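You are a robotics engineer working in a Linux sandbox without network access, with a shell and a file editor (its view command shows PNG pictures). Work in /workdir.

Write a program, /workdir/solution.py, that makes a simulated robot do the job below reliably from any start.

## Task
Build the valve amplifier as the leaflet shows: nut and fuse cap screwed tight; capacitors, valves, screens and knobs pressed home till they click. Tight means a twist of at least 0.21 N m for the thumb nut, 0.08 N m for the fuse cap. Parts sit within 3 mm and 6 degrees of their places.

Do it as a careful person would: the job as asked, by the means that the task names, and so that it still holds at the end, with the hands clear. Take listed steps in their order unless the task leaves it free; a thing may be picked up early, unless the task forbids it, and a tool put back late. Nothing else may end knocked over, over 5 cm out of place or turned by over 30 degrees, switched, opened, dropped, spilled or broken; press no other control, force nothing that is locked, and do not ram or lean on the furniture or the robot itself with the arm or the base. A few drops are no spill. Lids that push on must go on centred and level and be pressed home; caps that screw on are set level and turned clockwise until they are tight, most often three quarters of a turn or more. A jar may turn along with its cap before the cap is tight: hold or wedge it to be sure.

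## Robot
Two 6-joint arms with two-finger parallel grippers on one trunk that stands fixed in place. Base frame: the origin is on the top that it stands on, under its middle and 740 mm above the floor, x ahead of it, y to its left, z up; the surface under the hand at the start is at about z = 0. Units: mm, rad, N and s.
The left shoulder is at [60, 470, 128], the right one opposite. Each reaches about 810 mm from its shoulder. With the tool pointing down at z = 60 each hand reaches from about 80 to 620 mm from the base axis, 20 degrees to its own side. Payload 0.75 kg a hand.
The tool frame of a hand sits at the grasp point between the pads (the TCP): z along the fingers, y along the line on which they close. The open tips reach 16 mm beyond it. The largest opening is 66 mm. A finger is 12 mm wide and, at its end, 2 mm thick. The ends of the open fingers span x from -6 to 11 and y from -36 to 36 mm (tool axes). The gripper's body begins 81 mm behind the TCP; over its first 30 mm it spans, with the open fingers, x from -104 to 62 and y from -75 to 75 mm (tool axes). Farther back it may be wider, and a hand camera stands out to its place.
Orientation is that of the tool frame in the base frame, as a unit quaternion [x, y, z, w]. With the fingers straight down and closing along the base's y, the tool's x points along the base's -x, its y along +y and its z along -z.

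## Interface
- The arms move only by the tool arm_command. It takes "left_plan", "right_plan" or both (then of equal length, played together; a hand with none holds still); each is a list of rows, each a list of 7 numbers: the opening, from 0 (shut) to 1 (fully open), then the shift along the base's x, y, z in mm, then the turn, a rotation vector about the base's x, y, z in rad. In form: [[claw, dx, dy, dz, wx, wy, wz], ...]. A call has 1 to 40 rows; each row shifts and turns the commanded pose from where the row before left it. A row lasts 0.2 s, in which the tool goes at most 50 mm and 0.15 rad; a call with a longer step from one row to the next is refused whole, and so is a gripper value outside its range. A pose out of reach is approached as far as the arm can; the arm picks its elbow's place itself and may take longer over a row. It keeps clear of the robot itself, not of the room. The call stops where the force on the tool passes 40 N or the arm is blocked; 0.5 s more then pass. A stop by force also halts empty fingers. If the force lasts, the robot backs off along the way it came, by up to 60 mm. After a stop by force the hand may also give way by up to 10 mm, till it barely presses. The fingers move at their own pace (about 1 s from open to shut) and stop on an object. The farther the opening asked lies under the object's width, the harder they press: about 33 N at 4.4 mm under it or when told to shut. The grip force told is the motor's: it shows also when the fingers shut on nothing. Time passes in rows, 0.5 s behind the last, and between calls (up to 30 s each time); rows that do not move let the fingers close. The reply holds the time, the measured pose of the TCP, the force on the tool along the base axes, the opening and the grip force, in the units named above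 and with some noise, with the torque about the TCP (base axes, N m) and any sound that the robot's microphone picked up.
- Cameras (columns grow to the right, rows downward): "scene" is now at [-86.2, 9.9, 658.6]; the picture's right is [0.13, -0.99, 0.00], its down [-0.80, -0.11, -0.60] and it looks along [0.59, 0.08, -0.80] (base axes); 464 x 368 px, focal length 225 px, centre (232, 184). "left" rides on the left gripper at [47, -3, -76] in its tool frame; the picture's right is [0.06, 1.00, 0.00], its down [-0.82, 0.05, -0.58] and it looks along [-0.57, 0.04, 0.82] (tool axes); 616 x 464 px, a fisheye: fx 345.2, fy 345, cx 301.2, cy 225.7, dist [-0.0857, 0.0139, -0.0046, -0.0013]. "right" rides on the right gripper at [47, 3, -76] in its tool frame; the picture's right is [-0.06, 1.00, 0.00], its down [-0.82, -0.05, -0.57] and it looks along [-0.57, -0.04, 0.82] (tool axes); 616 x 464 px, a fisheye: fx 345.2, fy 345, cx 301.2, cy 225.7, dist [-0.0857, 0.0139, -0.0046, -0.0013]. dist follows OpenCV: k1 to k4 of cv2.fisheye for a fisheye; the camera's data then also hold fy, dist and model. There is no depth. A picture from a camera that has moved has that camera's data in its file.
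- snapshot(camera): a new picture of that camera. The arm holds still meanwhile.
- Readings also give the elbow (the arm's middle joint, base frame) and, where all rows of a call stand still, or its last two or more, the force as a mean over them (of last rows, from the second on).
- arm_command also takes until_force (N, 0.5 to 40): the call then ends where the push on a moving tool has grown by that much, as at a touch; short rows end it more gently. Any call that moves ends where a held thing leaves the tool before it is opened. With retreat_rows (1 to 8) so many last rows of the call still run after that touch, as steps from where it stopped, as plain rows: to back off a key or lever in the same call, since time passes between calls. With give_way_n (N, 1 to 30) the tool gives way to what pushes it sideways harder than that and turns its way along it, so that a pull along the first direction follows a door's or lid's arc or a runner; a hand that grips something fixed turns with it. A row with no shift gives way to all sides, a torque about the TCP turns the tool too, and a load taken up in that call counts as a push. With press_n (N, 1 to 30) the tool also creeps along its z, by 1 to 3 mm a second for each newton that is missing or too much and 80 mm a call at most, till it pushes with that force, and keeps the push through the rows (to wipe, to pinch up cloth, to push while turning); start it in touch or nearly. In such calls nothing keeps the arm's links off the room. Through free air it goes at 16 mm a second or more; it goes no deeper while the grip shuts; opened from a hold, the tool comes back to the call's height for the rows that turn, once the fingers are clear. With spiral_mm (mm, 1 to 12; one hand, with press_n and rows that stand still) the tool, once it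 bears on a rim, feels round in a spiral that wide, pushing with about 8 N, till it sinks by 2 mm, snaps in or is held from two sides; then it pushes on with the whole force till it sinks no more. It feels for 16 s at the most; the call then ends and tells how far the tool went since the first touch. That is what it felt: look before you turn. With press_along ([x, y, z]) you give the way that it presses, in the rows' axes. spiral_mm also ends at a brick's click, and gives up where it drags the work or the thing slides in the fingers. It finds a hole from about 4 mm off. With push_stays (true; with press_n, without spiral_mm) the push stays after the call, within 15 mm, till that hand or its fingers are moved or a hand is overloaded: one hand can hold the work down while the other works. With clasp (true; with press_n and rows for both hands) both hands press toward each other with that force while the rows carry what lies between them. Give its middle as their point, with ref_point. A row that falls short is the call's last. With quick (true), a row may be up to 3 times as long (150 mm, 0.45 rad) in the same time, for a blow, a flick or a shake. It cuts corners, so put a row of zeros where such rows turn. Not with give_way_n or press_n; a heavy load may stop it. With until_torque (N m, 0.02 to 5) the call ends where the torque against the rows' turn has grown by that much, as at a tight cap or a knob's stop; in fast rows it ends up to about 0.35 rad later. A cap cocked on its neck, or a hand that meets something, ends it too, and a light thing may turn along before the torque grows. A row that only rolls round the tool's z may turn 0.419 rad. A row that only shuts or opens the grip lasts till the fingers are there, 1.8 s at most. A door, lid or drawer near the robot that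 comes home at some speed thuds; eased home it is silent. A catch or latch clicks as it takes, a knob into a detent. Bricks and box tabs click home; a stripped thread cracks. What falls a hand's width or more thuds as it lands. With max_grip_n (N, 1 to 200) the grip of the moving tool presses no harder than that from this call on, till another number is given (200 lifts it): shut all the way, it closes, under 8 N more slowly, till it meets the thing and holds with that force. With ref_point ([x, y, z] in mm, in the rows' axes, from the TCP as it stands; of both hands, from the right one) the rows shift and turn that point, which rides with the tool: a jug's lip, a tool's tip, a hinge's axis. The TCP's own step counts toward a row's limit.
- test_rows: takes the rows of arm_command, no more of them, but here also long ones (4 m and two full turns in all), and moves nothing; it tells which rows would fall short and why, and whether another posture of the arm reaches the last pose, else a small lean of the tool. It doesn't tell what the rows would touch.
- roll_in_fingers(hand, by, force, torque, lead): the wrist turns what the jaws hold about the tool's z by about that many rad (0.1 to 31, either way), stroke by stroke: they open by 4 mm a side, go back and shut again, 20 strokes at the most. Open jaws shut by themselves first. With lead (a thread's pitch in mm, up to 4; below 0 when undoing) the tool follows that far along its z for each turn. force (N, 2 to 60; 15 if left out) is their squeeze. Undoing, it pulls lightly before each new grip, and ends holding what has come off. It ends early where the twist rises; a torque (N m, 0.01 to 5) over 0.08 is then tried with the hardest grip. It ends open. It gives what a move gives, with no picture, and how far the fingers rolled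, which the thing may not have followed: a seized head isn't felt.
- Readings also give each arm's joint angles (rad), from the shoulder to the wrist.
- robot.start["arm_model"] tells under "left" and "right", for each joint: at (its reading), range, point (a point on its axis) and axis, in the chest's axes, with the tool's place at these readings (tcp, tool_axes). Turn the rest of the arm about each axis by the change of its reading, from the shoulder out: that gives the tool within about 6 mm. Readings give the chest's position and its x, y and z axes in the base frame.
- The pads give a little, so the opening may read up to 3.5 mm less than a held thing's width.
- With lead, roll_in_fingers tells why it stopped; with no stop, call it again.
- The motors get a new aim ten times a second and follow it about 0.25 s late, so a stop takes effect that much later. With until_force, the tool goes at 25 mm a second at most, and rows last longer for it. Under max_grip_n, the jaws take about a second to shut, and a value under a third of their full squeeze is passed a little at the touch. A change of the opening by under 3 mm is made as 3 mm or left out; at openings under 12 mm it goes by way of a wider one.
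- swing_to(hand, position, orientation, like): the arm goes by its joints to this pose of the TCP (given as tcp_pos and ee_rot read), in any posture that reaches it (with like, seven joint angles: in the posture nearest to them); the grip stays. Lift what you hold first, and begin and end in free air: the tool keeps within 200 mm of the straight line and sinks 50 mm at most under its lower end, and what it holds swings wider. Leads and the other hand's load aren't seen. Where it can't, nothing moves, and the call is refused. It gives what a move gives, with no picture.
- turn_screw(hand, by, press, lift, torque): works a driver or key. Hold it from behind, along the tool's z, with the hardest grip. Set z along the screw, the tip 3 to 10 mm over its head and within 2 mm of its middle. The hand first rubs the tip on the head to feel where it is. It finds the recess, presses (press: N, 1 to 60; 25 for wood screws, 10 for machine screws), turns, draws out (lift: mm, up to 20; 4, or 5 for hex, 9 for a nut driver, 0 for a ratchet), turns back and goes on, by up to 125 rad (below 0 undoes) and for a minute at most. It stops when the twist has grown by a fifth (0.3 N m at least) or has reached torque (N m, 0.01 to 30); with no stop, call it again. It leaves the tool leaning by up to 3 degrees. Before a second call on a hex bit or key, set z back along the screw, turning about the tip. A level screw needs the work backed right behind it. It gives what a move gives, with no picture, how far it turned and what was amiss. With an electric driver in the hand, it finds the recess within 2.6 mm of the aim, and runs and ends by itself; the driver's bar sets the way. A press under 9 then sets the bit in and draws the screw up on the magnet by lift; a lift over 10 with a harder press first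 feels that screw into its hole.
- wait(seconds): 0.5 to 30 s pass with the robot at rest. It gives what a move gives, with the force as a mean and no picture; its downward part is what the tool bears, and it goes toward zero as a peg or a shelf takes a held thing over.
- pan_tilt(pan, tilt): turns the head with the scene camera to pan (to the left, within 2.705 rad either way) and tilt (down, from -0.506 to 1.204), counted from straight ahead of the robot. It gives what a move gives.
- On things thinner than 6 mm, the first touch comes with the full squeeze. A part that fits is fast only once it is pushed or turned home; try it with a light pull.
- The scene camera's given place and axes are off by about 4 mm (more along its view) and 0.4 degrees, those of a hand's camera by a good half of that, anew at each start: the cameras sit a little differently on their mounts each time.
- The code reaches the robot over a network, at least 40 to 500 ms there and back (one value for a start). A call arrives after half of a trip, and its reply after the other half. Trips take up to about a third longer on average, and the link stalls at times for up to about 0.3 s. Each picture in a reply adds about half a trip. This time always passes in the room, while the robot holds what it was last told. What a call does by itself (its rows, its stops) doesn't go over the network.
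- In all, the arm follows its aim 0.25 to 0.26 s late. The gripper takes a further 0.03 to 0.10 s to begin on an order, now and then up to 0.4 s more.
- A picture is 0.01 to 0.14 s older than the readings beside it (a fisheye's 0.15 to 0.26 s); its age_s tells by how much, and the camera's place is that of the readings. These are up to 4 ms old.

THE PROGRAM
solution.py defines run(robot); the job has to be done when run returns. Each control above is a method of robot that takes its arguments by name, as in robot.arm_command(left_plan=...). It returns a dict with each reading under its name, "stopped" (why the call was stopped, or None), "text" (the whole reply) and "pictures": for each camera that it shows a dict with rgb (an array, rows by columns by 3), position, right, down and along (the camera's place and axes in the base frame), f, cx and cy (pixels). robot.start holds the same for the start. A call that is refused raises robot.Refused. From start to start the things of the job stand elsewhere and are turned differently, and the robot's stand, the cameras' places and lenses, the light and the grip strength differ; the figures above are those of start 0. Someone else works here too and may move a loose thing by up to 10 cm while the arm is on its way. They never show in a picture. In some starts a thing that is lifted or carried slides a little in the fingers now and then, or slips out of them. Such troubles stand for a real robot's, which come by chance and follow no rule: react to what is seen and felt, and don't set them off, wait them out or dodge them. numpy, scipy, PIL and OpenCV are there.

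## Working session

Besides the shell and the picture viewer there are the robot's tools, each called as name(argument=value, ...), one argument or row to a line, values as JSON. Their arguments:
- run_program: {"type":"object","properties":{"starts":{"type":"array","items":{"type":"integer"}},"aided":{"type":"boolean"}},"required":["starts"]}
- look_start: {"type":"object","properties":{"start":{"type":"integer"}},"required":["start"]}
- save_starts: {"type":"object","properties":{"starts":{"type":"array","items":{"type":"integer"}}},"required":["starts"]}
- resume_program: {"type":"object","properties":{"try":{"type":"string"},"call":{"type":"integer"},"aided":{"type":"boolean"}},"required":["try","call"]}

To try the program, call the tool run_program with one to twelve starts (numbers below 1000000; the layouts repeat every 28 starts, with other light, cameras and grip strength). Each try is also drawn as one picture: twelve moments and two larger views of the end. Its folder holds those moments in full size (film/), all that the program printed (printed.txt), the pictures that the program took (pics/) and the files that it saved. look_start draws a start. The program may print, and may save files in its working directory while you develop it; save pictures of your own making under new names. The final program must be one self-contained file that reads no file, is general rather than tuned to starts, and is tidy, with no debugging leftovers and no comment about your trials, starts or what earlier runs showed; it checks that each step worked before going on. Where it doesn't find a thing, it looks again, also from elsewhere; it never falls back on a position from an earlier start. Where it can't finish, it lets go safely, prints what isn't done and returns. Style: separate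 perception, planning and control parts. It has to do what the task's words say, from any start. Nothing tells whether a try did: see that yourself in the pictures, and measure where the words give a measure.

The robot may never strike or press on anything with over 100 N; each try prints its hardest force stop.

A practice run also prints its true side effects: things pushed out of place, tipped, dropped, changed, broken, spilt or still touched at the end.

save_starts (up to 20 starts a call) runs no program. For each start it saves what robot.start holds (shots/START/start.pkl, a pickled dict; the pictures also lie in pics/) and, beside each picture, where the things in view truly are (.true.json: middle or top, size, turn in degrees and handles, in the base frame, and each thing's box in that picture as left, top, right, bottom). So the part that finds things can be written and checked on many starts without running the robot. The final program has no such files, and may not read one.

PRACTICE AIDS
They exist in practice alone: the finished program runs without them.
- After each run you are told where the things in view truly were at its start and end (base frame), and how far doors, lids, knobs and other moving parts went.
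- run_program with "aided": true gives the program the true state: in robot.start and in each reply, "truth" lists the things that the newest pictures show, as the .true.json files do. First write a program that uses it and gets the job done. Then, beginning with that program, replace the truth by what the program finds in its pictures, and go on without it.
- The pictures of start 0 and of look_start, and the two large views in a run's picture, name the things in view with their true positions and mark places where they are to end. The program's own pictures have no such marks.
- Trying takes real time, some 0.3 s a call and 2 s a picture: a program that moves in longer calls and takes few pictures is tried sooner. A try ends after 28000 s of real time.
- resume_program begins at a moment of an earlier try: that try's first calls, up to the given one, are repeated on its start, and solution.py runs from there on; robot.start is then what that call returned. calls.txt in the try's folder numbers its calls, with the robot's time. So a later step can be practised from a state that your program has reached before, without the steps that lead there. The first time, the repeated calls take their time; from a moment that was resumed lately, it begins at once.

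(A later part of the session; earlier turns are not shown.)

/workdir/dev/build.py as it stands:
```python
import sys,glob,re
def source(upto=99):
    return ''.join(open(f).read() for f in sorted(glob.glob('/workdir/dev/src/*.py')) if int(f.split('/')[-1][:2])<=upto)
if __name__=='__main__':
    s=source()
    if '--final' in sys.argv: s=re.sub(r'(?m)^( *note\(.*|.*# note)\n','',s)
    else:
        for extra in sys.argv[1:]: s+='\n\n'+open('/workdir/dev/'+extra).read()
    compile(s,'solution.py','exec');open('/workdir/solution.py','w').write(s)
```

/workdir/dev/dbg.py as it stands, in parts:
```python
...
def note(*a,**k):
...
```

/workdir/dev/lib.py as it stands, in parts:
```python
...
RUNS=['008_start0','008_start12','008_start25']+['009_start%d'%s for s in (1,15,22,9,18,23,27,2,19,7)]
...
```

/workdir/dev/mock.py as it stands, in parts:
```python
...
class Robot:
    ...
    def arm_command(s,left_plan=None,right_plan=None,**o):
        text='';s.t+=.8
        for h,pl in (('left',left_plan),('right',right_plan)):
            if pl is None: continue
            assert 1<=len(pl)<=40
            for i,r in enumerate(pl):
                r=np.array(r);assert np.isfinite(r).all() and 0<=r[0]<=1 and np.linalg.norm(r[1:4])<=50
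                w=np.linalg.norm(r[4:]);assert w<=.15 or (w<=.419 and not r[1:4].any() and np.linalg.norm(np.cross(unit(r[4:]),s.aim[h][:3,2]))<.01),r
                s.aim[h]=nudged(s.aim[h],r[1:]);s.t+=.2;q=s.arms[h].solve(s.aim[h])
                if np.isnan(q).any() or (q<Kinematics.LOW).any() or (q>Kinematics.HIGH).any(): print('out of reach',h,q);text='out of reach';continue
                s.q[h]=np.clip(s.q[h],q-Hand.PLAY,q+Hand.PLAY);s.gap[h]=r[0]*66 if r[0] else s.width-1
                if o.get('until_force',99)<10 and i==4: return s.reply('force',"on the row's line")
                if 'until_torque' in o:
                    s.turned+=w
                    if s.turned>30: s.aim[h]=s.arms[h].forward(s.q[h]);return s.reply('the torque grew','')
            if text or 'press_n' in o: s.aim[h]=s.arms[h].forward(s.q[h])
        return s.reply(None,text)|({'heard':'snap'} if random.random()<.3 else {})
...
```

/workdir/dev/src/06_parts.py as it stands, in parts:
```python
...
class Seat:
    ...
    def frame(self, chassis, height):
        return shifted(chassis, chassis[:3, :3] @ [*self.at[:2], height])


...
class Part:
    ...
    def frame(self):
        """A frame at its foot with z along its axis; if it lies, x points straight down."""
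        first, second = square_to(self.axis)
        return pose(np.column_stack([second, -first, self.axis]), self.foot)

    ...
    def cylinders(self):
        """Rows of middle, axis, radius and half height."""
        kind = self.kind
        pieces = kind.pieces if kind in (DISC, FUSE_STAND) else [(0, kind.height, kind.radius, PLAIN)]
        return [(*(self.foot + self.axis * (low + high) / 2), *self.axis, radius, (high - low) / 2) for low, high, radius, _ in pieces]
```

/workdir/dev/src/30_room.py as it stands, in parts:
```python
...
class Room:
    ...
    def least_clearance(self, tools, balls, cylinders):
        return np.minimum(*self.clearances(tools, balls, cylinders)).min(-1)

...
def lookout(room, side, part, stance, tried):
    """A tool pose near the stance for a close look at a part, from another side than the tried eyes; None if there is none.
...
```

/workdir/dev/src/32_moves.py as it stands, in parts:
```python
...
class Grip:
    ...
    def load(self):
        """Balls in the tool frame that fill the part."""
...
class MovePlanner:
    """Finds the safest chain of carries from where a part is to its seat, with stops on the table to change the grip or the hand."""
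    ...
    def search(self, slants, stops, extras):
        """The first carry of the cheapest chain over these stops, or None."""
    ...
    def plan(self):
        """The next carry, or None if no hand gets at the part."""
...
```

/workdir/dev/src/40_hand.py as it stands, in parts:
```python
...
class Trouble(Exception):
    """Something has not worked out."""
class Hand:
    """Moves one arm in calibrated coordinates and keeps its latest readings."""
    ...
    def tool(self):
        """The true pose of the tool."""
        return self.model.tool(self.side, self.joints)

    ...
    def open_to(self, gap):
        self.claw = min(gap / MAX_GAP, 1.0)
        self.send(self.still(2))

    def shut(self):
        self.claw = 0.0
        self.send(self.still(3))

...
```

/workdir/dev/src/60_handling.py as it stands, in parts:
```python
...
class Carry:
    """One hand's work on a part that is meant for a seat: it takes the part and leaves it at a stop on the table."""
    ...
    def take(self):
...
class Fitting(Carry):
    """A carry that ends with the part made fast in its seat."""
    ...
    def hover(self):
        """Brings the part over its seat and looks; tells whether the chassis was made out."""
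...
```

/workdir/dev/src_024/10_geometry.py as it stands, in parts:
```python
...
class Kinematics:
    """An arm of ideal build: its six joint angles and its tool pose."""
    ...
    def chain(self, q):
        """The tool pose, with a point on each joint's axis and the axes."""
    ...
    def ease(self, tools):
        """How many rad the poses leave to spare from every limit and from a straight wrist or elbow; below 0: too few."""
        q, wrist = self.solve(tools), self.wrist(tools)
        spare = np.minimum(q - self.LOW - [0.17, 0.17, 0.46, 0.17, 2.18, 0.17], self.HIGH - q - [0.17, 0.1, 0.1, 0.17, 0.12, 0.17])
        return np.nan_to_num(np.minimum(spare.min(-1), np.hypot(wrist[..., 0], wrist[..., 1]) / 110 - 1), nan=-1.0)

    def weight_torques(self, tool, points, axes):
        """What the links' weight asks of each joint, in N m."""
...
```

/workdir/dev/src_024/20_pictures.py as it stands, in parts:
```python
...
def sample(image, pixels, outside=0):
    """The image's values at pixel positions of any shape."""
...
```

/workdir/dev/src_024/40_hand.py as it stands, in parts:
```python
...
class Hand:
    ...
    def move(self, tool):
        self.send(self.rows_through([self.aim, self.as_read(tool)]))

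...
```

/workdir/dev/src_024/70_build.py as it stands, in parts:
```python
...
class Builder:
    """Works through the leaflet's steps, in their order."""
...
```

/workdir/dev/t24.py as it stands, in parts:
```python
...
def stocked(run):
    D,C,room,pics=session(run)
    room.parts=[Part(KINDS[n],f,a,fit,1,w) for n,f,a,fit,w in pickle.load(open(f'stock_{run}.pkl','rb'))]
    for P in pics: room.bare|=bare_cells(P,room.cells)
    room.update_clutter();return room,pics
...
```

```bash
cd /workdir/dev; sed -n 412,424p /tmp/mock/notes.txt | cut -c1-200; cat t84.py; cat lib.py
```

```text
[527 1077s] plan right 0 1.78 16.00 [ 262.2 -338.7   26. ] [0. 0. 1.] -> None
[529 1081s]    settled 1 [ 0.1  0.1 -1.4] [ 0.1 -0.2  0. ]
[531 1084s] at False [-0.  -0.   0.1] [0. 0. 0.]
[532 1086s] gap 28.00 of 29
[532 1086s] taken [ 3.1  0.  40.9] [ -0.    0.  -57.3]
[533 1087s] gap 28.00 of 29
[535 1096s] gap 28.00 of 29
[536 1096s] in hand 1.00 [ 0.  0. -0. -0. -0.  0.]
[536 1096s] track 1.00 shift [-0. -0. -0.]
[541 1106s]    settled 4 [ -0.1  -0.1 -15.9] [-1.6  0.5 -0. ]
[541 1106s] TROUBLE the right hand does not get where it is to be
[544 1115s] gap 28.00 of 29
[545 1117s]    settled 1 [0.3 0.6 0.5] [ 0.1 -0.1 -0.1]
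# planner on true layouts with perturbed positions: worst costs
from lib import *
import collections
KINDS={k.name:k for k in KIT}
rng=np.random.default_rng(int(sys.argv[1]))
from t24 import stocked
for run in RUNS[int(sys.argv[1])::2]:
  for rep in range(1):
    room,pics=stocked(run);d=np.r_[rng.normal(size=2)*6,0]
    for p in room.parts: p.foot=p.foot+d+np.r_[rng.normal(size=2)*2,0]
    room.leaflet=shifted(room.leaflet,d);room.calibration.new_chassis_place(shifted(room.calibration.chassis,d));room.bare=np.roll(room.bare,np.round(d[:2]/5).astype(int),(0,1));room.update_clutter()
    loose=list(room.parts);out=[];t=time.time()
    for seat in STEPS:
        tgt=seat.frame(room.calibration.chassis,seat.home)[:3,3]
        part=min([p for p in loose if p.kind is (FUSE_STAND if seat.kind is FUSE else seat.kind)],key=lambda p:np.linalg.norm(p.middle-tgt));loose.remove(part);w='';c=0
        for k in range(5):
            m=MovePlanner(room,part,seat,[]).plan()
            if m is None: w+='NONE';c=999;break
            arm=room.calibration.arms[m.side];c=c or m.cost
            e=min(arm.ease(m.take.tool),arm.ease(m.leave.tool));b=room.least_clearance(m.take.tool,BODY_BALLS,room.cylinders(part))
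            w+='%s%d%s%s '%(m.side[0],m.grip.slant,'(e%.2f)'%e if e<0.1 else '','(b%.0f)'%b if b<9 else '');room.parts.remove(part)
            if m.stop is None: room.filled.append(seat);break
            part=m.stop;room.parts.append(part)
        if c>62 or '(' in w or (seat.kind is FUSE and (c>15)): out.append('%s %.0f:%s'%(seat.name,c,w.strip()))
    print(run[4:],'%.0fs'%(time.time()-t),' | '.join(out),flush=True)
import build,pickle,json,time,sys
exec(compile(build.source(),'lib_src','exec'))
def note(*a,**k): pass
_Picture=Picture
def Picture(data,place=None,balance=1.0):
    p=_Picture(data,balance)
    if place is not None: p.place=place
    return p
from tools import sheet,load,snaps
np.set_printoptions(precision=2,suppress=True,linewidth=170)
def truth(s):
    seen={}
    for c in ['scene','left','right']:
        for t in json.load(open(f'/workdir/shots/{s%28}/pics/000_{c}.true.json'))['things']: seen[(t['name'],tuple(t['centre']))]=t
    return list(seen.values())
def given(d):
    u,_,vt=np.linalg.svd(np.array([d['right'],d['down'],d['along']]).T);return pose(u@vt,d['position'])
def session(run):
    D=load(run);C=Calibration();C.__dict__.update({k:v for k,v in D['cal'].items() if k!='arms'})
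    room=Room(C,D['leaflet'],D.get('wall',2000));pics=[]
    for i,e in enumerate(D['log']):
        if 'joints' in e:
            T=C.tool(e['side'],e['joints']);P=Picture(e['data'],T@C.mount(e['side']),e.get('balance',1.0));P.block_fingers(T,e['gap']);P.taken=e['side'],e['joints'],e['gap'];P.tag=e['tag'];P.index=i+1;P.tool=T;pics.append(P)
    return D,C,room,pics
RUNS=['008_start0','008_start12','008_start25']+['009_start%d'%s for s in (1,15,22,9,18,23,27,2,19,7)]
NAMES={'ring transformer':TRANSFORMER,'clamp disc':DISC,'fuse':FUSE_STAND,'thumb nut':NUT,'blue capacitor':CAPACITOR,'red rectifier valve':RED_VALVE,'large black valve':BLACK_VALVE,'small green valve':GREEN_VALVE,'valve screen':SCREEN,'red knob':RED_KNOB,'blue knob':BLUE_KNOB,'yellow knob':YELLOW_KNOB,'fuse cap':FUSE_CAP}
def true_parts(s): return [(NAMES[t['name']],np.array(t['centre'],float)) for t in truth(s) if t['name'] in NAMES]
```

```bash
cd /workdir/dev; cat > t95.py <<'E'
from lib import *
D=pickle.load(open('/tmp/mock/log.pkl','rb'));L=D['log'];A=Kinematics('right')
for i in range(533,543):
    e=L[i];pl=e['args'].get('right_plan')
    print(i+1,e['kind'],None if pl is None else (len(pl),pl[:,1:].sum(0)),np.array(e['o']['right_tcp_pos']),np.array(e['o']['right_joint angles']), A.ease(e['tool']['right']))
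E
python3 t95.py; cat src/10_geometry.py | sed -n 60,146p
```

```text
534 arm_command (28, array([-63.71, 396.3 ,  83.1 ,  -0.02,  -0.09,   3.34], dtype=float32)) [204.    59.52 175.75] [ 1.31  0.71  0.    0.66 -0.01  1.7  -2.53] 0.1708362727539126
535 arm_command (7, array([  3.71,   2.87, -35.78,  -0.06,   0.03,   0.  ], dtype=float32)) [205.33  62.45 137.21] [ 1.3   0.79  0.    0.64  0.01  1.71 -2.54] 0.15123461831817347
536 snapshot None [205.33  62.45 137.21] [ 1.3   0.79  0.    0.64  0.01  1.71 -2.54] 0.15123461831817347
537 arm_command (5, array([ 0.48, -2.39,  8.95,  0.03, -0.01, -0.  ], dtype=float32)) [205.2   61.2  144.22] [ 1.3   0.75  0.    0.7   0.01  1.67 -2.54] 0.2139764642433633
538 arm_command (6, array([  0.57,   1.24, -30.1 ,  -0.05,   0.01,  -0.  ], dtype=float32)) [205.51  61.54 116.07] [ 1.3   0.8   0.    0.7   0.01  1.67 -2.54] 0.20905543614208738
539 arm_command (6, array([-0.42, -0.74, 33.26,  0.06, -0.02, -0.  ], dtype=float32)) [205.66  61.62 147.38] [ 1.3   0.74  0.    0.7   0.01  1.67 -2.54] 0.20905151842246977
540 arm_command (6, array([ -0.04,   1.04, -33.36,  -0.06,   0.02,  -0.  ], dtype=float32)) [205.67  61.66 115.97] [ 1.3   0.8   0.    0.69  0.01  1.67 -2.54] 0.20741165713349458
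541 arm_command (6, array([-0.56, -0.95, 33.64,  0.06, -0.02, -0.  ], dtype=float32)) [205.64  61.55 147.66] [ 1.3   0.74  0.    0.7   0.01  1.67 -2.54] 0.20811815297671982
542 snapshot None [205.64  61.55 147.66] [ 1.3   0.74  0.    0.7   0.01  1.67 -2.54] 0.20811815297671982
543 arm_command (5, array([ 0.16,  0.44, 31.17,  0.  , -0.  ,  0.  ], dtype=float32)) [205.55  61.11 180.79] [ 1.3   0.78  0.    0.51  0.01  1.81 -2.54] 0.022268892957878983
    return np.r_[end[:3, 3] - start[:3, 3], rotation_vector(end[:3, :3] @ start[:3, :3].T)]


def square_to(axis):
    """Two unit vectors at right angles to the axis and to each other."""
    first = unit(np.cross(axis, [1.0, 0, 0] if abs(axis[2]) > 0.7 else UP))
    return first, np.cross(axis, first)


def hand_turn(azimuth, lean=0.0):
    """Tool axes with the fingers down, the camera's side towards the azimuth, the tips leant that way."""
    side = heading(azimuth)
    x = side * math.cos(lean) + UP * math.sin(lean)
    z = side * math.sin(lean) - UP * math.cos(lean)
    return np.column_stack([x, np.cross(z, x), z])


class Kinematics:
    """An arm of ideal build: its six joint angles and its tool pose."""

    UPPER_ARM = (59.55, 300.0)
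    FOREARM = 300.0
    HAND = 199.7
    LOW = np.array([-3.05, -1.81, 0.035, -3.05, -1.83, -3.05])
    HIGH = np.array([3.05, 1.22, 3.10, 3.05, 2.199, 3.05])
    FLANGE = np.array([[0, 0, 1.0], [0, 1, 0], [-1, 0, 0]])

    def __init__(self, side):
        self.sign = 1 if side == "left" else -1
        self.shoulder = np.array([60.0, 470.0 * self.sign, 128.0])

    def chain(self, q):
        """The tool pose, with a point on each joint's axis and the axes."""
        s = self.sign
        axes = np.array([[0, 0, -s], [0, 1, 0], [0, 1, 0], [-s, 0, 0], [0, 1, 0], [-s, 0, 0]], float)
        links = ([0, 0, 0], [self.UPPER_ARM[0], 0, self.UPPER_ARM[1]], [self.FOREARM, 0, 0],
                 [0, 0, 0], [0, 0, 0], [self.HAND, 0, 0])
        rot, place, points = np.eye(3), self.shoulder, np.zeros((6, 3))
        for i, angle in enumerate(q - np.array([0, 0, math.pi / 2, 0, 0, 0])):
            turn = rotation(axes[i] * angle)
            points[i], axes[i] = place, rot @ axes[i]
            rot = rot @ turn
            place = place + rot @ links[i]
        return pose(rot @ self.FLANGE, place), points, axes

    def forward(self, q):
        return self.chain(q)[0]

    def refine(self, q, place):
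        """Sharpens coarse joint readings by the finer reading of the tool's place."""
        tool, points, axes = self.chain(q)
        slopes = np.cross(axes, tool[:3, 3] - points)
        return q + slopes @ np.linalg.solve(slopes.T @ slopes + 150 ** 2 * np.eye(3), place - tool[:3, 3])

    def wrist(self, tools):
        return tools[..., :3, 3] - self.HAND * tools[..., :3, 2] - self.shoulder

    def solve(self, tools):
        """The joint angles for tool poses, elbow up and wrist unflipped; NaN where they are too far."""
        x, y, z = np.moveaxis(self.wrist(tools), -1, 0)
        upper, span = math.hypot(*self.UPPER_ARM), np.sqrt(x * x + y * y + z * z)
        span = np.where((100 < span) & (span < upper + self.FOREARM), span, np.nan)
        bend, azimuth = math.atan2(*self.UPPER_ARM), np.arctan2(y, x)
        q2 = np.arctan2(np.hypot(x, y), z) - np.arccos((upper ** 2 + span ** 2 - self.FOREARM ** 2) / (2 * upper * span)) - bend
        q3 = math.pi - np.arccos((upper ** 2 + self.FOREARM ** 2 - span ** 2) / (2 * upper * self.FOREARM)) + bend
        c, s, level, rise = np.cos(azimuth), np.sin(azimuth), np.sin(q2 + q3), np.cos(q2 + q3)
        forearm = np.array([[c * level, s * level, rise], [-s, c, 0 * c], [-c * rise, -s * rise, level]])
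        m = np.moveaxis(forearm, (0, 1), (-2, -1)) @ tools[..., :3, :3] @ self.FLANGE.T
        roll, spin = np.arctan2(m[..., 1, 0], -m[..., 2, 0]), np.arctan2(m[..., 0, 1], m[..., 0, 2])
        pitch = np.arccos(np.clip(m[..., 0, 0], -1, 1))
        return np.stack([-self.sign * azimuth, q2, q3, -self.sign * roll, pitch, -self.sign * spin], -1)

    def ease(self, tools):
        """How many rad the poses leave to spare from every limit and from a straight wrist or elbow; below 0: too few."""
        q, wrist = self.solve(tools), self.wrist(tools)
        spare = np.minimum(q - self.LOW - [0.17, 0.17, 0.46, 0.17, 2.18, 0.17], self.HIGH - q - [0.17, 0.1, 0.1, 0.17, 0.12, 0.17])
        return np.nan_to_num(np.minimum(spare.min(-1), np.hypot(wrist[..., 0], wrist[..., 1]) / 110 - 1), nan=-1.0)

    def weight_torques(self, tool, points, axes):
        """What the links' weight asks of each joint, in N m."""
        masses = ((0.3 * points[1] + 0.7 * points[2], 0.79, 2), (0.6 * points[2] + 0.4 * points[4], 0.74, 3),
                  (0.55 * points[4] + 0.45 * tool[:3, 3], 0.75, 6))
        torques = np.zeros(6)
        for place, mass, joints in masses:
            arm = (place - points[:joints]) * 9.81e-3 * mass
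            torques[:joints] += axes[:joints, 1] * arm[:, 0] - axes[:joints, 0] * arm[:, 1]
        return torques
```

```bash
cd /workdir/dev; cat >> t95.py <<'E'
for i in range(533,543): print(i+1,L[i]['tool']['right'][:3,3], None if 'right_plan' not in L[i]['args'] else L[i]['args']['right_plan'][:,3])
E
python3 t95.py | tail -10; grep -n "class Calibration" -A75 src/22_chassis.py | sed -n 1,75p
```

```text
  -1.78 -10.52   0.     0.  ]
535 [205.69  60.4  138.52] [ -1.99 -11.26 -11.26 -11.26   0.     0.     0.  ]
536 [205.69  60.4  138.52] None
537 [205.55  59.11 145.36] [14.58 -2.81 -2.81  0.    0.  ]
538 [205.86  59.5  117.41] [ -5.89 -11.78  -6.21  -6.21   0.     0.  ]
539 [205.99  59.53 148.51] [ 5.93 11.85  7.74  7.74  0.    0.  ]
540 [206.03  59.67 117.31] [ -5.92 -11.85  -7.8   -7.8    0.     0.  ]
541 [205.98  59.47 148.78] [ 6.02 12.05  7.78  7.78  0.    0.  ]
542 [205.98  59.47 148.78] None
543 [205.83  58.95 182.07] [-14.31  10.27  11.74  11.74  11.74]
137:class Calibration:
138-    """The arms' joint errors and the chassis's place, fitted to every sighting of the chassis so far."""
139-
140-    PER_ARM = 22
141-    SPREAD = np.array([0.06] * 6 + [0.006] * 4 + [0.008] * 6 + [1.0] * 3 + [0.003] * 3)
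142-    USUAL = np.array([1.0, 0.3, 1.3, 0.0, 1.5, 0.0])
143-    UNMODELLED = np.array([0.5] * 3 + [0.0022] * 3)
144-
145-    def __init__(self):
146-        self.arms = {side: Kinematics(side) for side in SIDES}
147-        self.mounts = {side: pose(rotation(np.radians(turn)), place) for side, (turn, place) in CAMERA_MOUNTS.items()}
148-        self.errors = {side: np.zeros(self.PER_ARM) for side in SIDES}
149-        self.chassis_guesses, self.chassis_places, self.sightings = [], [], []
150-        self.covariance = None
151-
152-    @property
153-    def chassis(self):
154-        return self.chassis_frame(self.chassis_places[-1])
155-
156-    @staticmethod
157-    def chassis_frame(place):
158-        return pose(rotation(UP * place[2]), [place[0], place[1], 0])
159-
160-    def new_chassis_place(self, frame):
161-        place = np.array([frame[0, 3], frame[1, 3], math.atan2(frame[1, 0], frame[0, 0])])
162-        self.chassis_guesses.append(place)
163-        self.chassis_places.append(place.copy())
164-
165-    def error_terms(self, side, q):
166-        """How each fitted number turns the joints at this posture: zero offsets, sag, scale."""
167-        torques = self.arms[side].weight_torques(*self.arms[side].chain(q))
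168-        return np.c_[np.eye(6), np.diag(torques)[:, 1:5], np.diag(q - self.USUAL)]
169-
170-    def true_joints(self, side, read):
171-        return read + self.error_terms(side, read) @ self.errors[side][:16]
172-
173-    def read_joints(self, side, true):
174-        read = true
175-        for _ in range(2):
176-            read = read + true - self.true_joints(side, read)
177-        return read
178-
179-    def mount(self, side):
180-        return nudged(self.mounts[side], self.errors[side][16:] * [0, 0, 0, 1, 1, 1])
181-
182-    def tool(self, side, read):
183-        return self.arms[side].forward(self.true_joints(side, read))
184-
185-    def add(self, side, read, camera, information):
186-        """Takes in one sighting: the camera's pose in the chassis frame at these joint readings."""
187-        noise = np.linalg.inv(0.25 * information + 1e-6 * np.eye(6)) + np.diag(self.UNMODELLED ** 2)
188-        self.sightings.append((side, read, self.error_terms(side, read), camera, np.linalg.inv(noise),
189-                               len(self.chassis_places) - 1))
190-        for _ in range(3 if len(self.sightings) < 12 else 1):
191-            self.refit()
192-
193-    def camera_slopes(self, side, read, terms):
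194-        """The camera's fitted pose, and how it shifts and turns with each of that arm's numbers."""
195-        tool, points, axes = self.arms[side].chain(read + terms @ self.errors[side][:16])
196-        camera = tool @ nudged(self.mounts[side], self.errors[side][16:])
197-        joints = np.r_[np.cross(axes, camera[:3, 3] - points).T, axes.T] @ terms
198-        return camera, np.c_[joints, np.kron(np.eye(2), tool[:3, :3])]
199-
200-    def worth(self, side, read):
201-        """How much a sighting at this posture would tell."""
202-        slopes = self.camera_slopes(side, read, self.error_terms(side, read))[1] / self.UNMODELLED[:, None]
203-        own = slice(self.PER_ARM * SIDES.index(side), self.PER_ARM * (SIDES.index(side) + 1))
204-        return np.linalg.slogdet(np.eye(6) + slopes @ self.covariance[own, own] @ slopes.T / 2)[1]
205-
206-    def refit(self):
207-        n = self.PER_ARM
208-        spread = np.r_[self.SPREAD, self.SPREAD, np.tile([8.0, 8.0, 0.03], len(self.chassis_places))]
209-        normal = np.diag(spread ** -2.0)
210-        pull = -normal @ np.r_[self.errors["left"], self.errors["right"],
211-                               (np.array(self.chassis_places) - self.chassis_guesses).ravel()]
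```

```bash
cd /workdir/runs; for d in 024_start*; do echo -n "$d: "; grep -a "settled" $d/notes.txt | awk '{print $4}' | sort | uniq -c | tr '\n' ';' | tr -s ' '; echo; done; cd /workdir/dev; python3 - <<'E'
s=open('mock.py').read()
s=s.replace("s.q[h]=np.clip(s.q[h],q-Hand.PLAY,q+Hand.PLAY)","tq=s.arms[h].weight_torques(*s.arms[h].chain(q));q=q+850*tq/Hand.STIFFNESS;pl_=Hand.PLAY+Hand.PLAY_PER_LOAD*np.abs(tq)*.9;s.q[h]=np.clip(s.q[h],q-pl_,q+pl_)")
open('mock.py','w').write(s)
E
```

```text
024_start321:  2 0; 41 1; 26 2; 12 3; 19 4;
024_start322:  1 0; 54 1; 21 2; 5 3; 14 4;
024_start323:  1 0; 45 1; 20 2; 13 3; 30 4;
024_start324:  3 0; 53 1; 21 2; 7 3; 20 4;
024_start327:  1 0; 56 1; 16 2; 11 3; 22 4;
024_start330:  5 0; 72 1; 18 2; 5 3; 17 4;
024_start331:  53 1; 17 2; 8 3; 9 4;
024_start333:  9 0; 47 1; 17 2; 11 3; 8 4;
024_start335:  1 0; 49 1; 18 2; 5 3; 25 4;
024_start341:  2 0; 45 1; 12 2; 6 3; 24 4;
024_start345:  2 0; 12 1; 4 2; 4 3; 4 4;
024_start346:  54 1; 12 2; 5 3; 18 4;
```

```bash
cd /workdir/dev; export OMP_NUM_THREADS=1; cat t24.py | head -20; (timeout 560 python3 mock.py 009_start22 2>&1 | tail -5; grep -n "TROUBLE\|GIVEN" /tmp/mock/notes.txt | head) 
```

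```text
from lib import *
KINDS={k.name:k for k in KIT}
def stocked(run):
    D,C,room,pics=session(run)
    room.parts=[Part(KINDS[n],f,a,fit,1,w) for n,f,a,fit,w in pickle.load(open(f'stock_{run}.pkl','rb'))]
    for P in pics: room.bare|=bare_cells(P,room.cells)
    room.update_clutter();return room,pics
LK=[]
if __name__=='__main__':
  for run in RUNS[int(sys.argv[1])::2]:
    room,pics=stocked(run);loose=list(room.parts);out=[];t=time.time()
    for seat in STEPS:
        tgt=seat.frame(room.calibration.chassis,seat.home)[:3,3]
        part=min([p for p in loose if p.kind is (FUSE_STAND if seat.kind is FUSE else seat.kind)],key=lambda p:np.linalg.norm(p.middle-tgt));loose.remove(part);w=''
        for k in range(5):
            m=MovePlanner(room,part,seat,[]).plan()
            if m is None: w+='NONE';break
            T=lookout(room,m.side,part,m.take.tool,[]);arm=room.calibration.arms[m.side]
            if T is None: w+='NOLOOK'
            else:
The amplifier is built.
t 1585.0000000001128
```

```bash
cd /workdir/dev; python3 - <<'E'
import glob,re,numpy as np
R=[]
for f in glob.glob('/workdir/runs/024_start*/notes.txt'):
    for l in open(f):
        m=re.search(r'settled 4 \[(.*?)\] \[(.*?)\]',l)
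        if m: R.append([float(x) for x in m[1].split()]+[float(x) for x in m[2].split()])
R=np.array(R);print(len(R))
print('side',np.percentile(np.hypot(R[:,0],R[:,1]),[10,25,50,75,90,99]));print('z',np.percentile(abs(R[:,2]),[10,25,50,75,90,99]));print('rot',np.percentile(np.linalg.norm(R[:,3:],axis=1),[10,25,50,75,90,99]))
E
cat > t96.py <<'E'
# planner with walls: worst costs
from lib import *
import glob,os
KINDS={k.name:k for k in KIT}
from t24 import stocked
for run in RUNS[int(sys.argv[1])::2]:
    room,pics=stocked(run);lay=int(run.split('start')[1])%28
    room.wall=(700 if lay in (2,3,21,22,24,26) else 750)-8
    loose=list(room.parts);out=[];t=time.time()
    for seat in STEPS:
        tgt=seat.frame(room.calibration.chassis,seat.home)[:3,3]
        part=min([p for p in loose if p.kind is (FUSE_STAND if seat.kind is FUSE else seat.kind)],key=lambda p:np.linalg.norm(p.middle-tgt));loose.remove(part);w='';c=0
        for k in range(5):
            m=MovePlanner(room,part,seat,[]).plan()
            if m is None: w+='NONE';c=999;break
            arm=room.calibration.arms[m.side];c=c or m.cost
            if lookout(room,m.side,part,m.take.tool,[]) is None: w+='(NOLOOK)'
            e=min(arm.ease(m.take.tool),arm.ease(m.leave.tool));b=room.least_clearance(m.take.tool,BODY_BALLS,room.cylinders(part))
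            w+='%s%d%s%s '%(m.side[0],m.grip.slant,'(e%.2f)'%e if e<0.1 else '','(b%.0f)'%b if b<9 else '');room.parts.remove(part)
            if m.stop is None: room.filled.append(seat);break
            part=m.stop;room.parts.append(part)
        if c>62 or '(' in w or (seat.kind is FUSE and (c>15)): out.append('%s %.0f:%s'%(seat.name,c,w.strip()))
    print(run[4:],'%.0fs'%(time.time()-t),' | '.join(out),flush=True)
E
export OMP_NUM_THREADS=1; (timeout 570 python3 t96.py 0 > o0.txt 2>&1 &  timeout 570 python3 t96.py 1 > o1.txt 2>&1; wait); cat o0.txt o1.txt
```

```text
210
side [0.29828427 0.5        0.72111026 1.14017543 1.66907096 2.6737395 ]
z [0.3   0.7   1.2   2.1   3.4   8.055]
rot [0.14142136 0.17990381 0.3        0.42426407 0.54772256 1.22552663]
start0 22s screen V3 30:l36(b8) l0
start25 20s C2 28:l43(e0.04) l0
start15 20s C2 42:r50(e0.06)(b8) r-20 | screen V3 49:r-128(e0.09) r-48 l0
start9 18s fuse 15:r35 | C2 35:l36(e-0.01) l0
start23 17s 
start2 18s 
start7 24s 
start12 21s V4 33:l-61(b7) l0 | screen V4 28:r-61(b9) l0
start1 18s 
start22 30s 
start18 17s V2 28:r-61(e0.03) r-10 | LEVEL 11:r10(e0.05)
start27 24s V5 42:l105(b8) l50 l0
start19 19s C1 27:l-61(e0.04) l0 | V1 41:r-61(e0.04) l0
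```

```bash
cd /workdir/dev; cp dbg.py dbg_plain.py; cat >> dbg.py <<'E'
# ---- exercises of the recovery paths, for practice only
RND=random.SystemRandom();TEST=dict(fuse=RND.random()<FUSE_SHARE,drops=sorted(RND.sample(range(6,27),DROPS)) if RND.random()<DROP_SHARE else [],takes=0,armed=None)
_fill=Builder.fill_one;_insert=Fitting.insert;_take=Carry.take;_send=Hand.send
def fill_one(self,seats):
    try: return _fill(self,seats)
    except Trouble as t:
        note('GIVEN UP',seats[0].name,t);return seats[0]
def insert(self):
    if self.kind is FUSE and TEST['fuse']:
        TEST['fuse']=False;self.hover();note('EXERCISE fuse');raise Trouble('exercise')
    _insert(self)
def take(self):
    TEST['takes']+=1;TEST['armed']=None;_take(self)
    if TEST['takes'] in TEST['drops']: TEST['armed']=(RND.choice([0,RND.random()]),self.move.grip.width)
def send(self,rows,**o):
    if TEST['armed']:
        (share,width),TEST['armed']=TEST['armed'],None;n=int(share*len(rows)*.8)
        if n: _send(self,rows[:n],**o)
        note('EXERCISE drop',self.tool[:3,3]);self.open_to(width+7);self.shut();raise Trouble('exercise: slipped')
    return _send(self,rows,**o)
Builder.fill_one=fill_one;Fitting.insert=insert;Carry.take=take;Hand.send=send
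E
sed -i '1a FUSE_SHARE,DROP_SHARE,DROPS=0.3,0.5,2' dbg.py; sed -i "s/>3600/>4200/" dbg.py; python3 build.py dbg.py; export OMP_NUM_THREADS=1; sed 's/FUSE_SHARE,DROP_SHARE,DROPS=0.3,0.5,2/FUSE_SHARE,DROP_SHARE,DROPS=1,1,1/' -i /workdir/solution.py; timeout 560 python3 mock.py 009_start22 2>&1 | tail -15; python3 build.py dbg.py
```

```text
The amplifier is built.
t 1649.8000000001218
121:[141 316s] EXERCISE fuse
122:[141 316s] TROUBLE exercise
461:[537 1110s] EXERCISE drop [ 318.  -294.9   68.5]
462:[539 1112s] TROUBLE exercise: slipped
```

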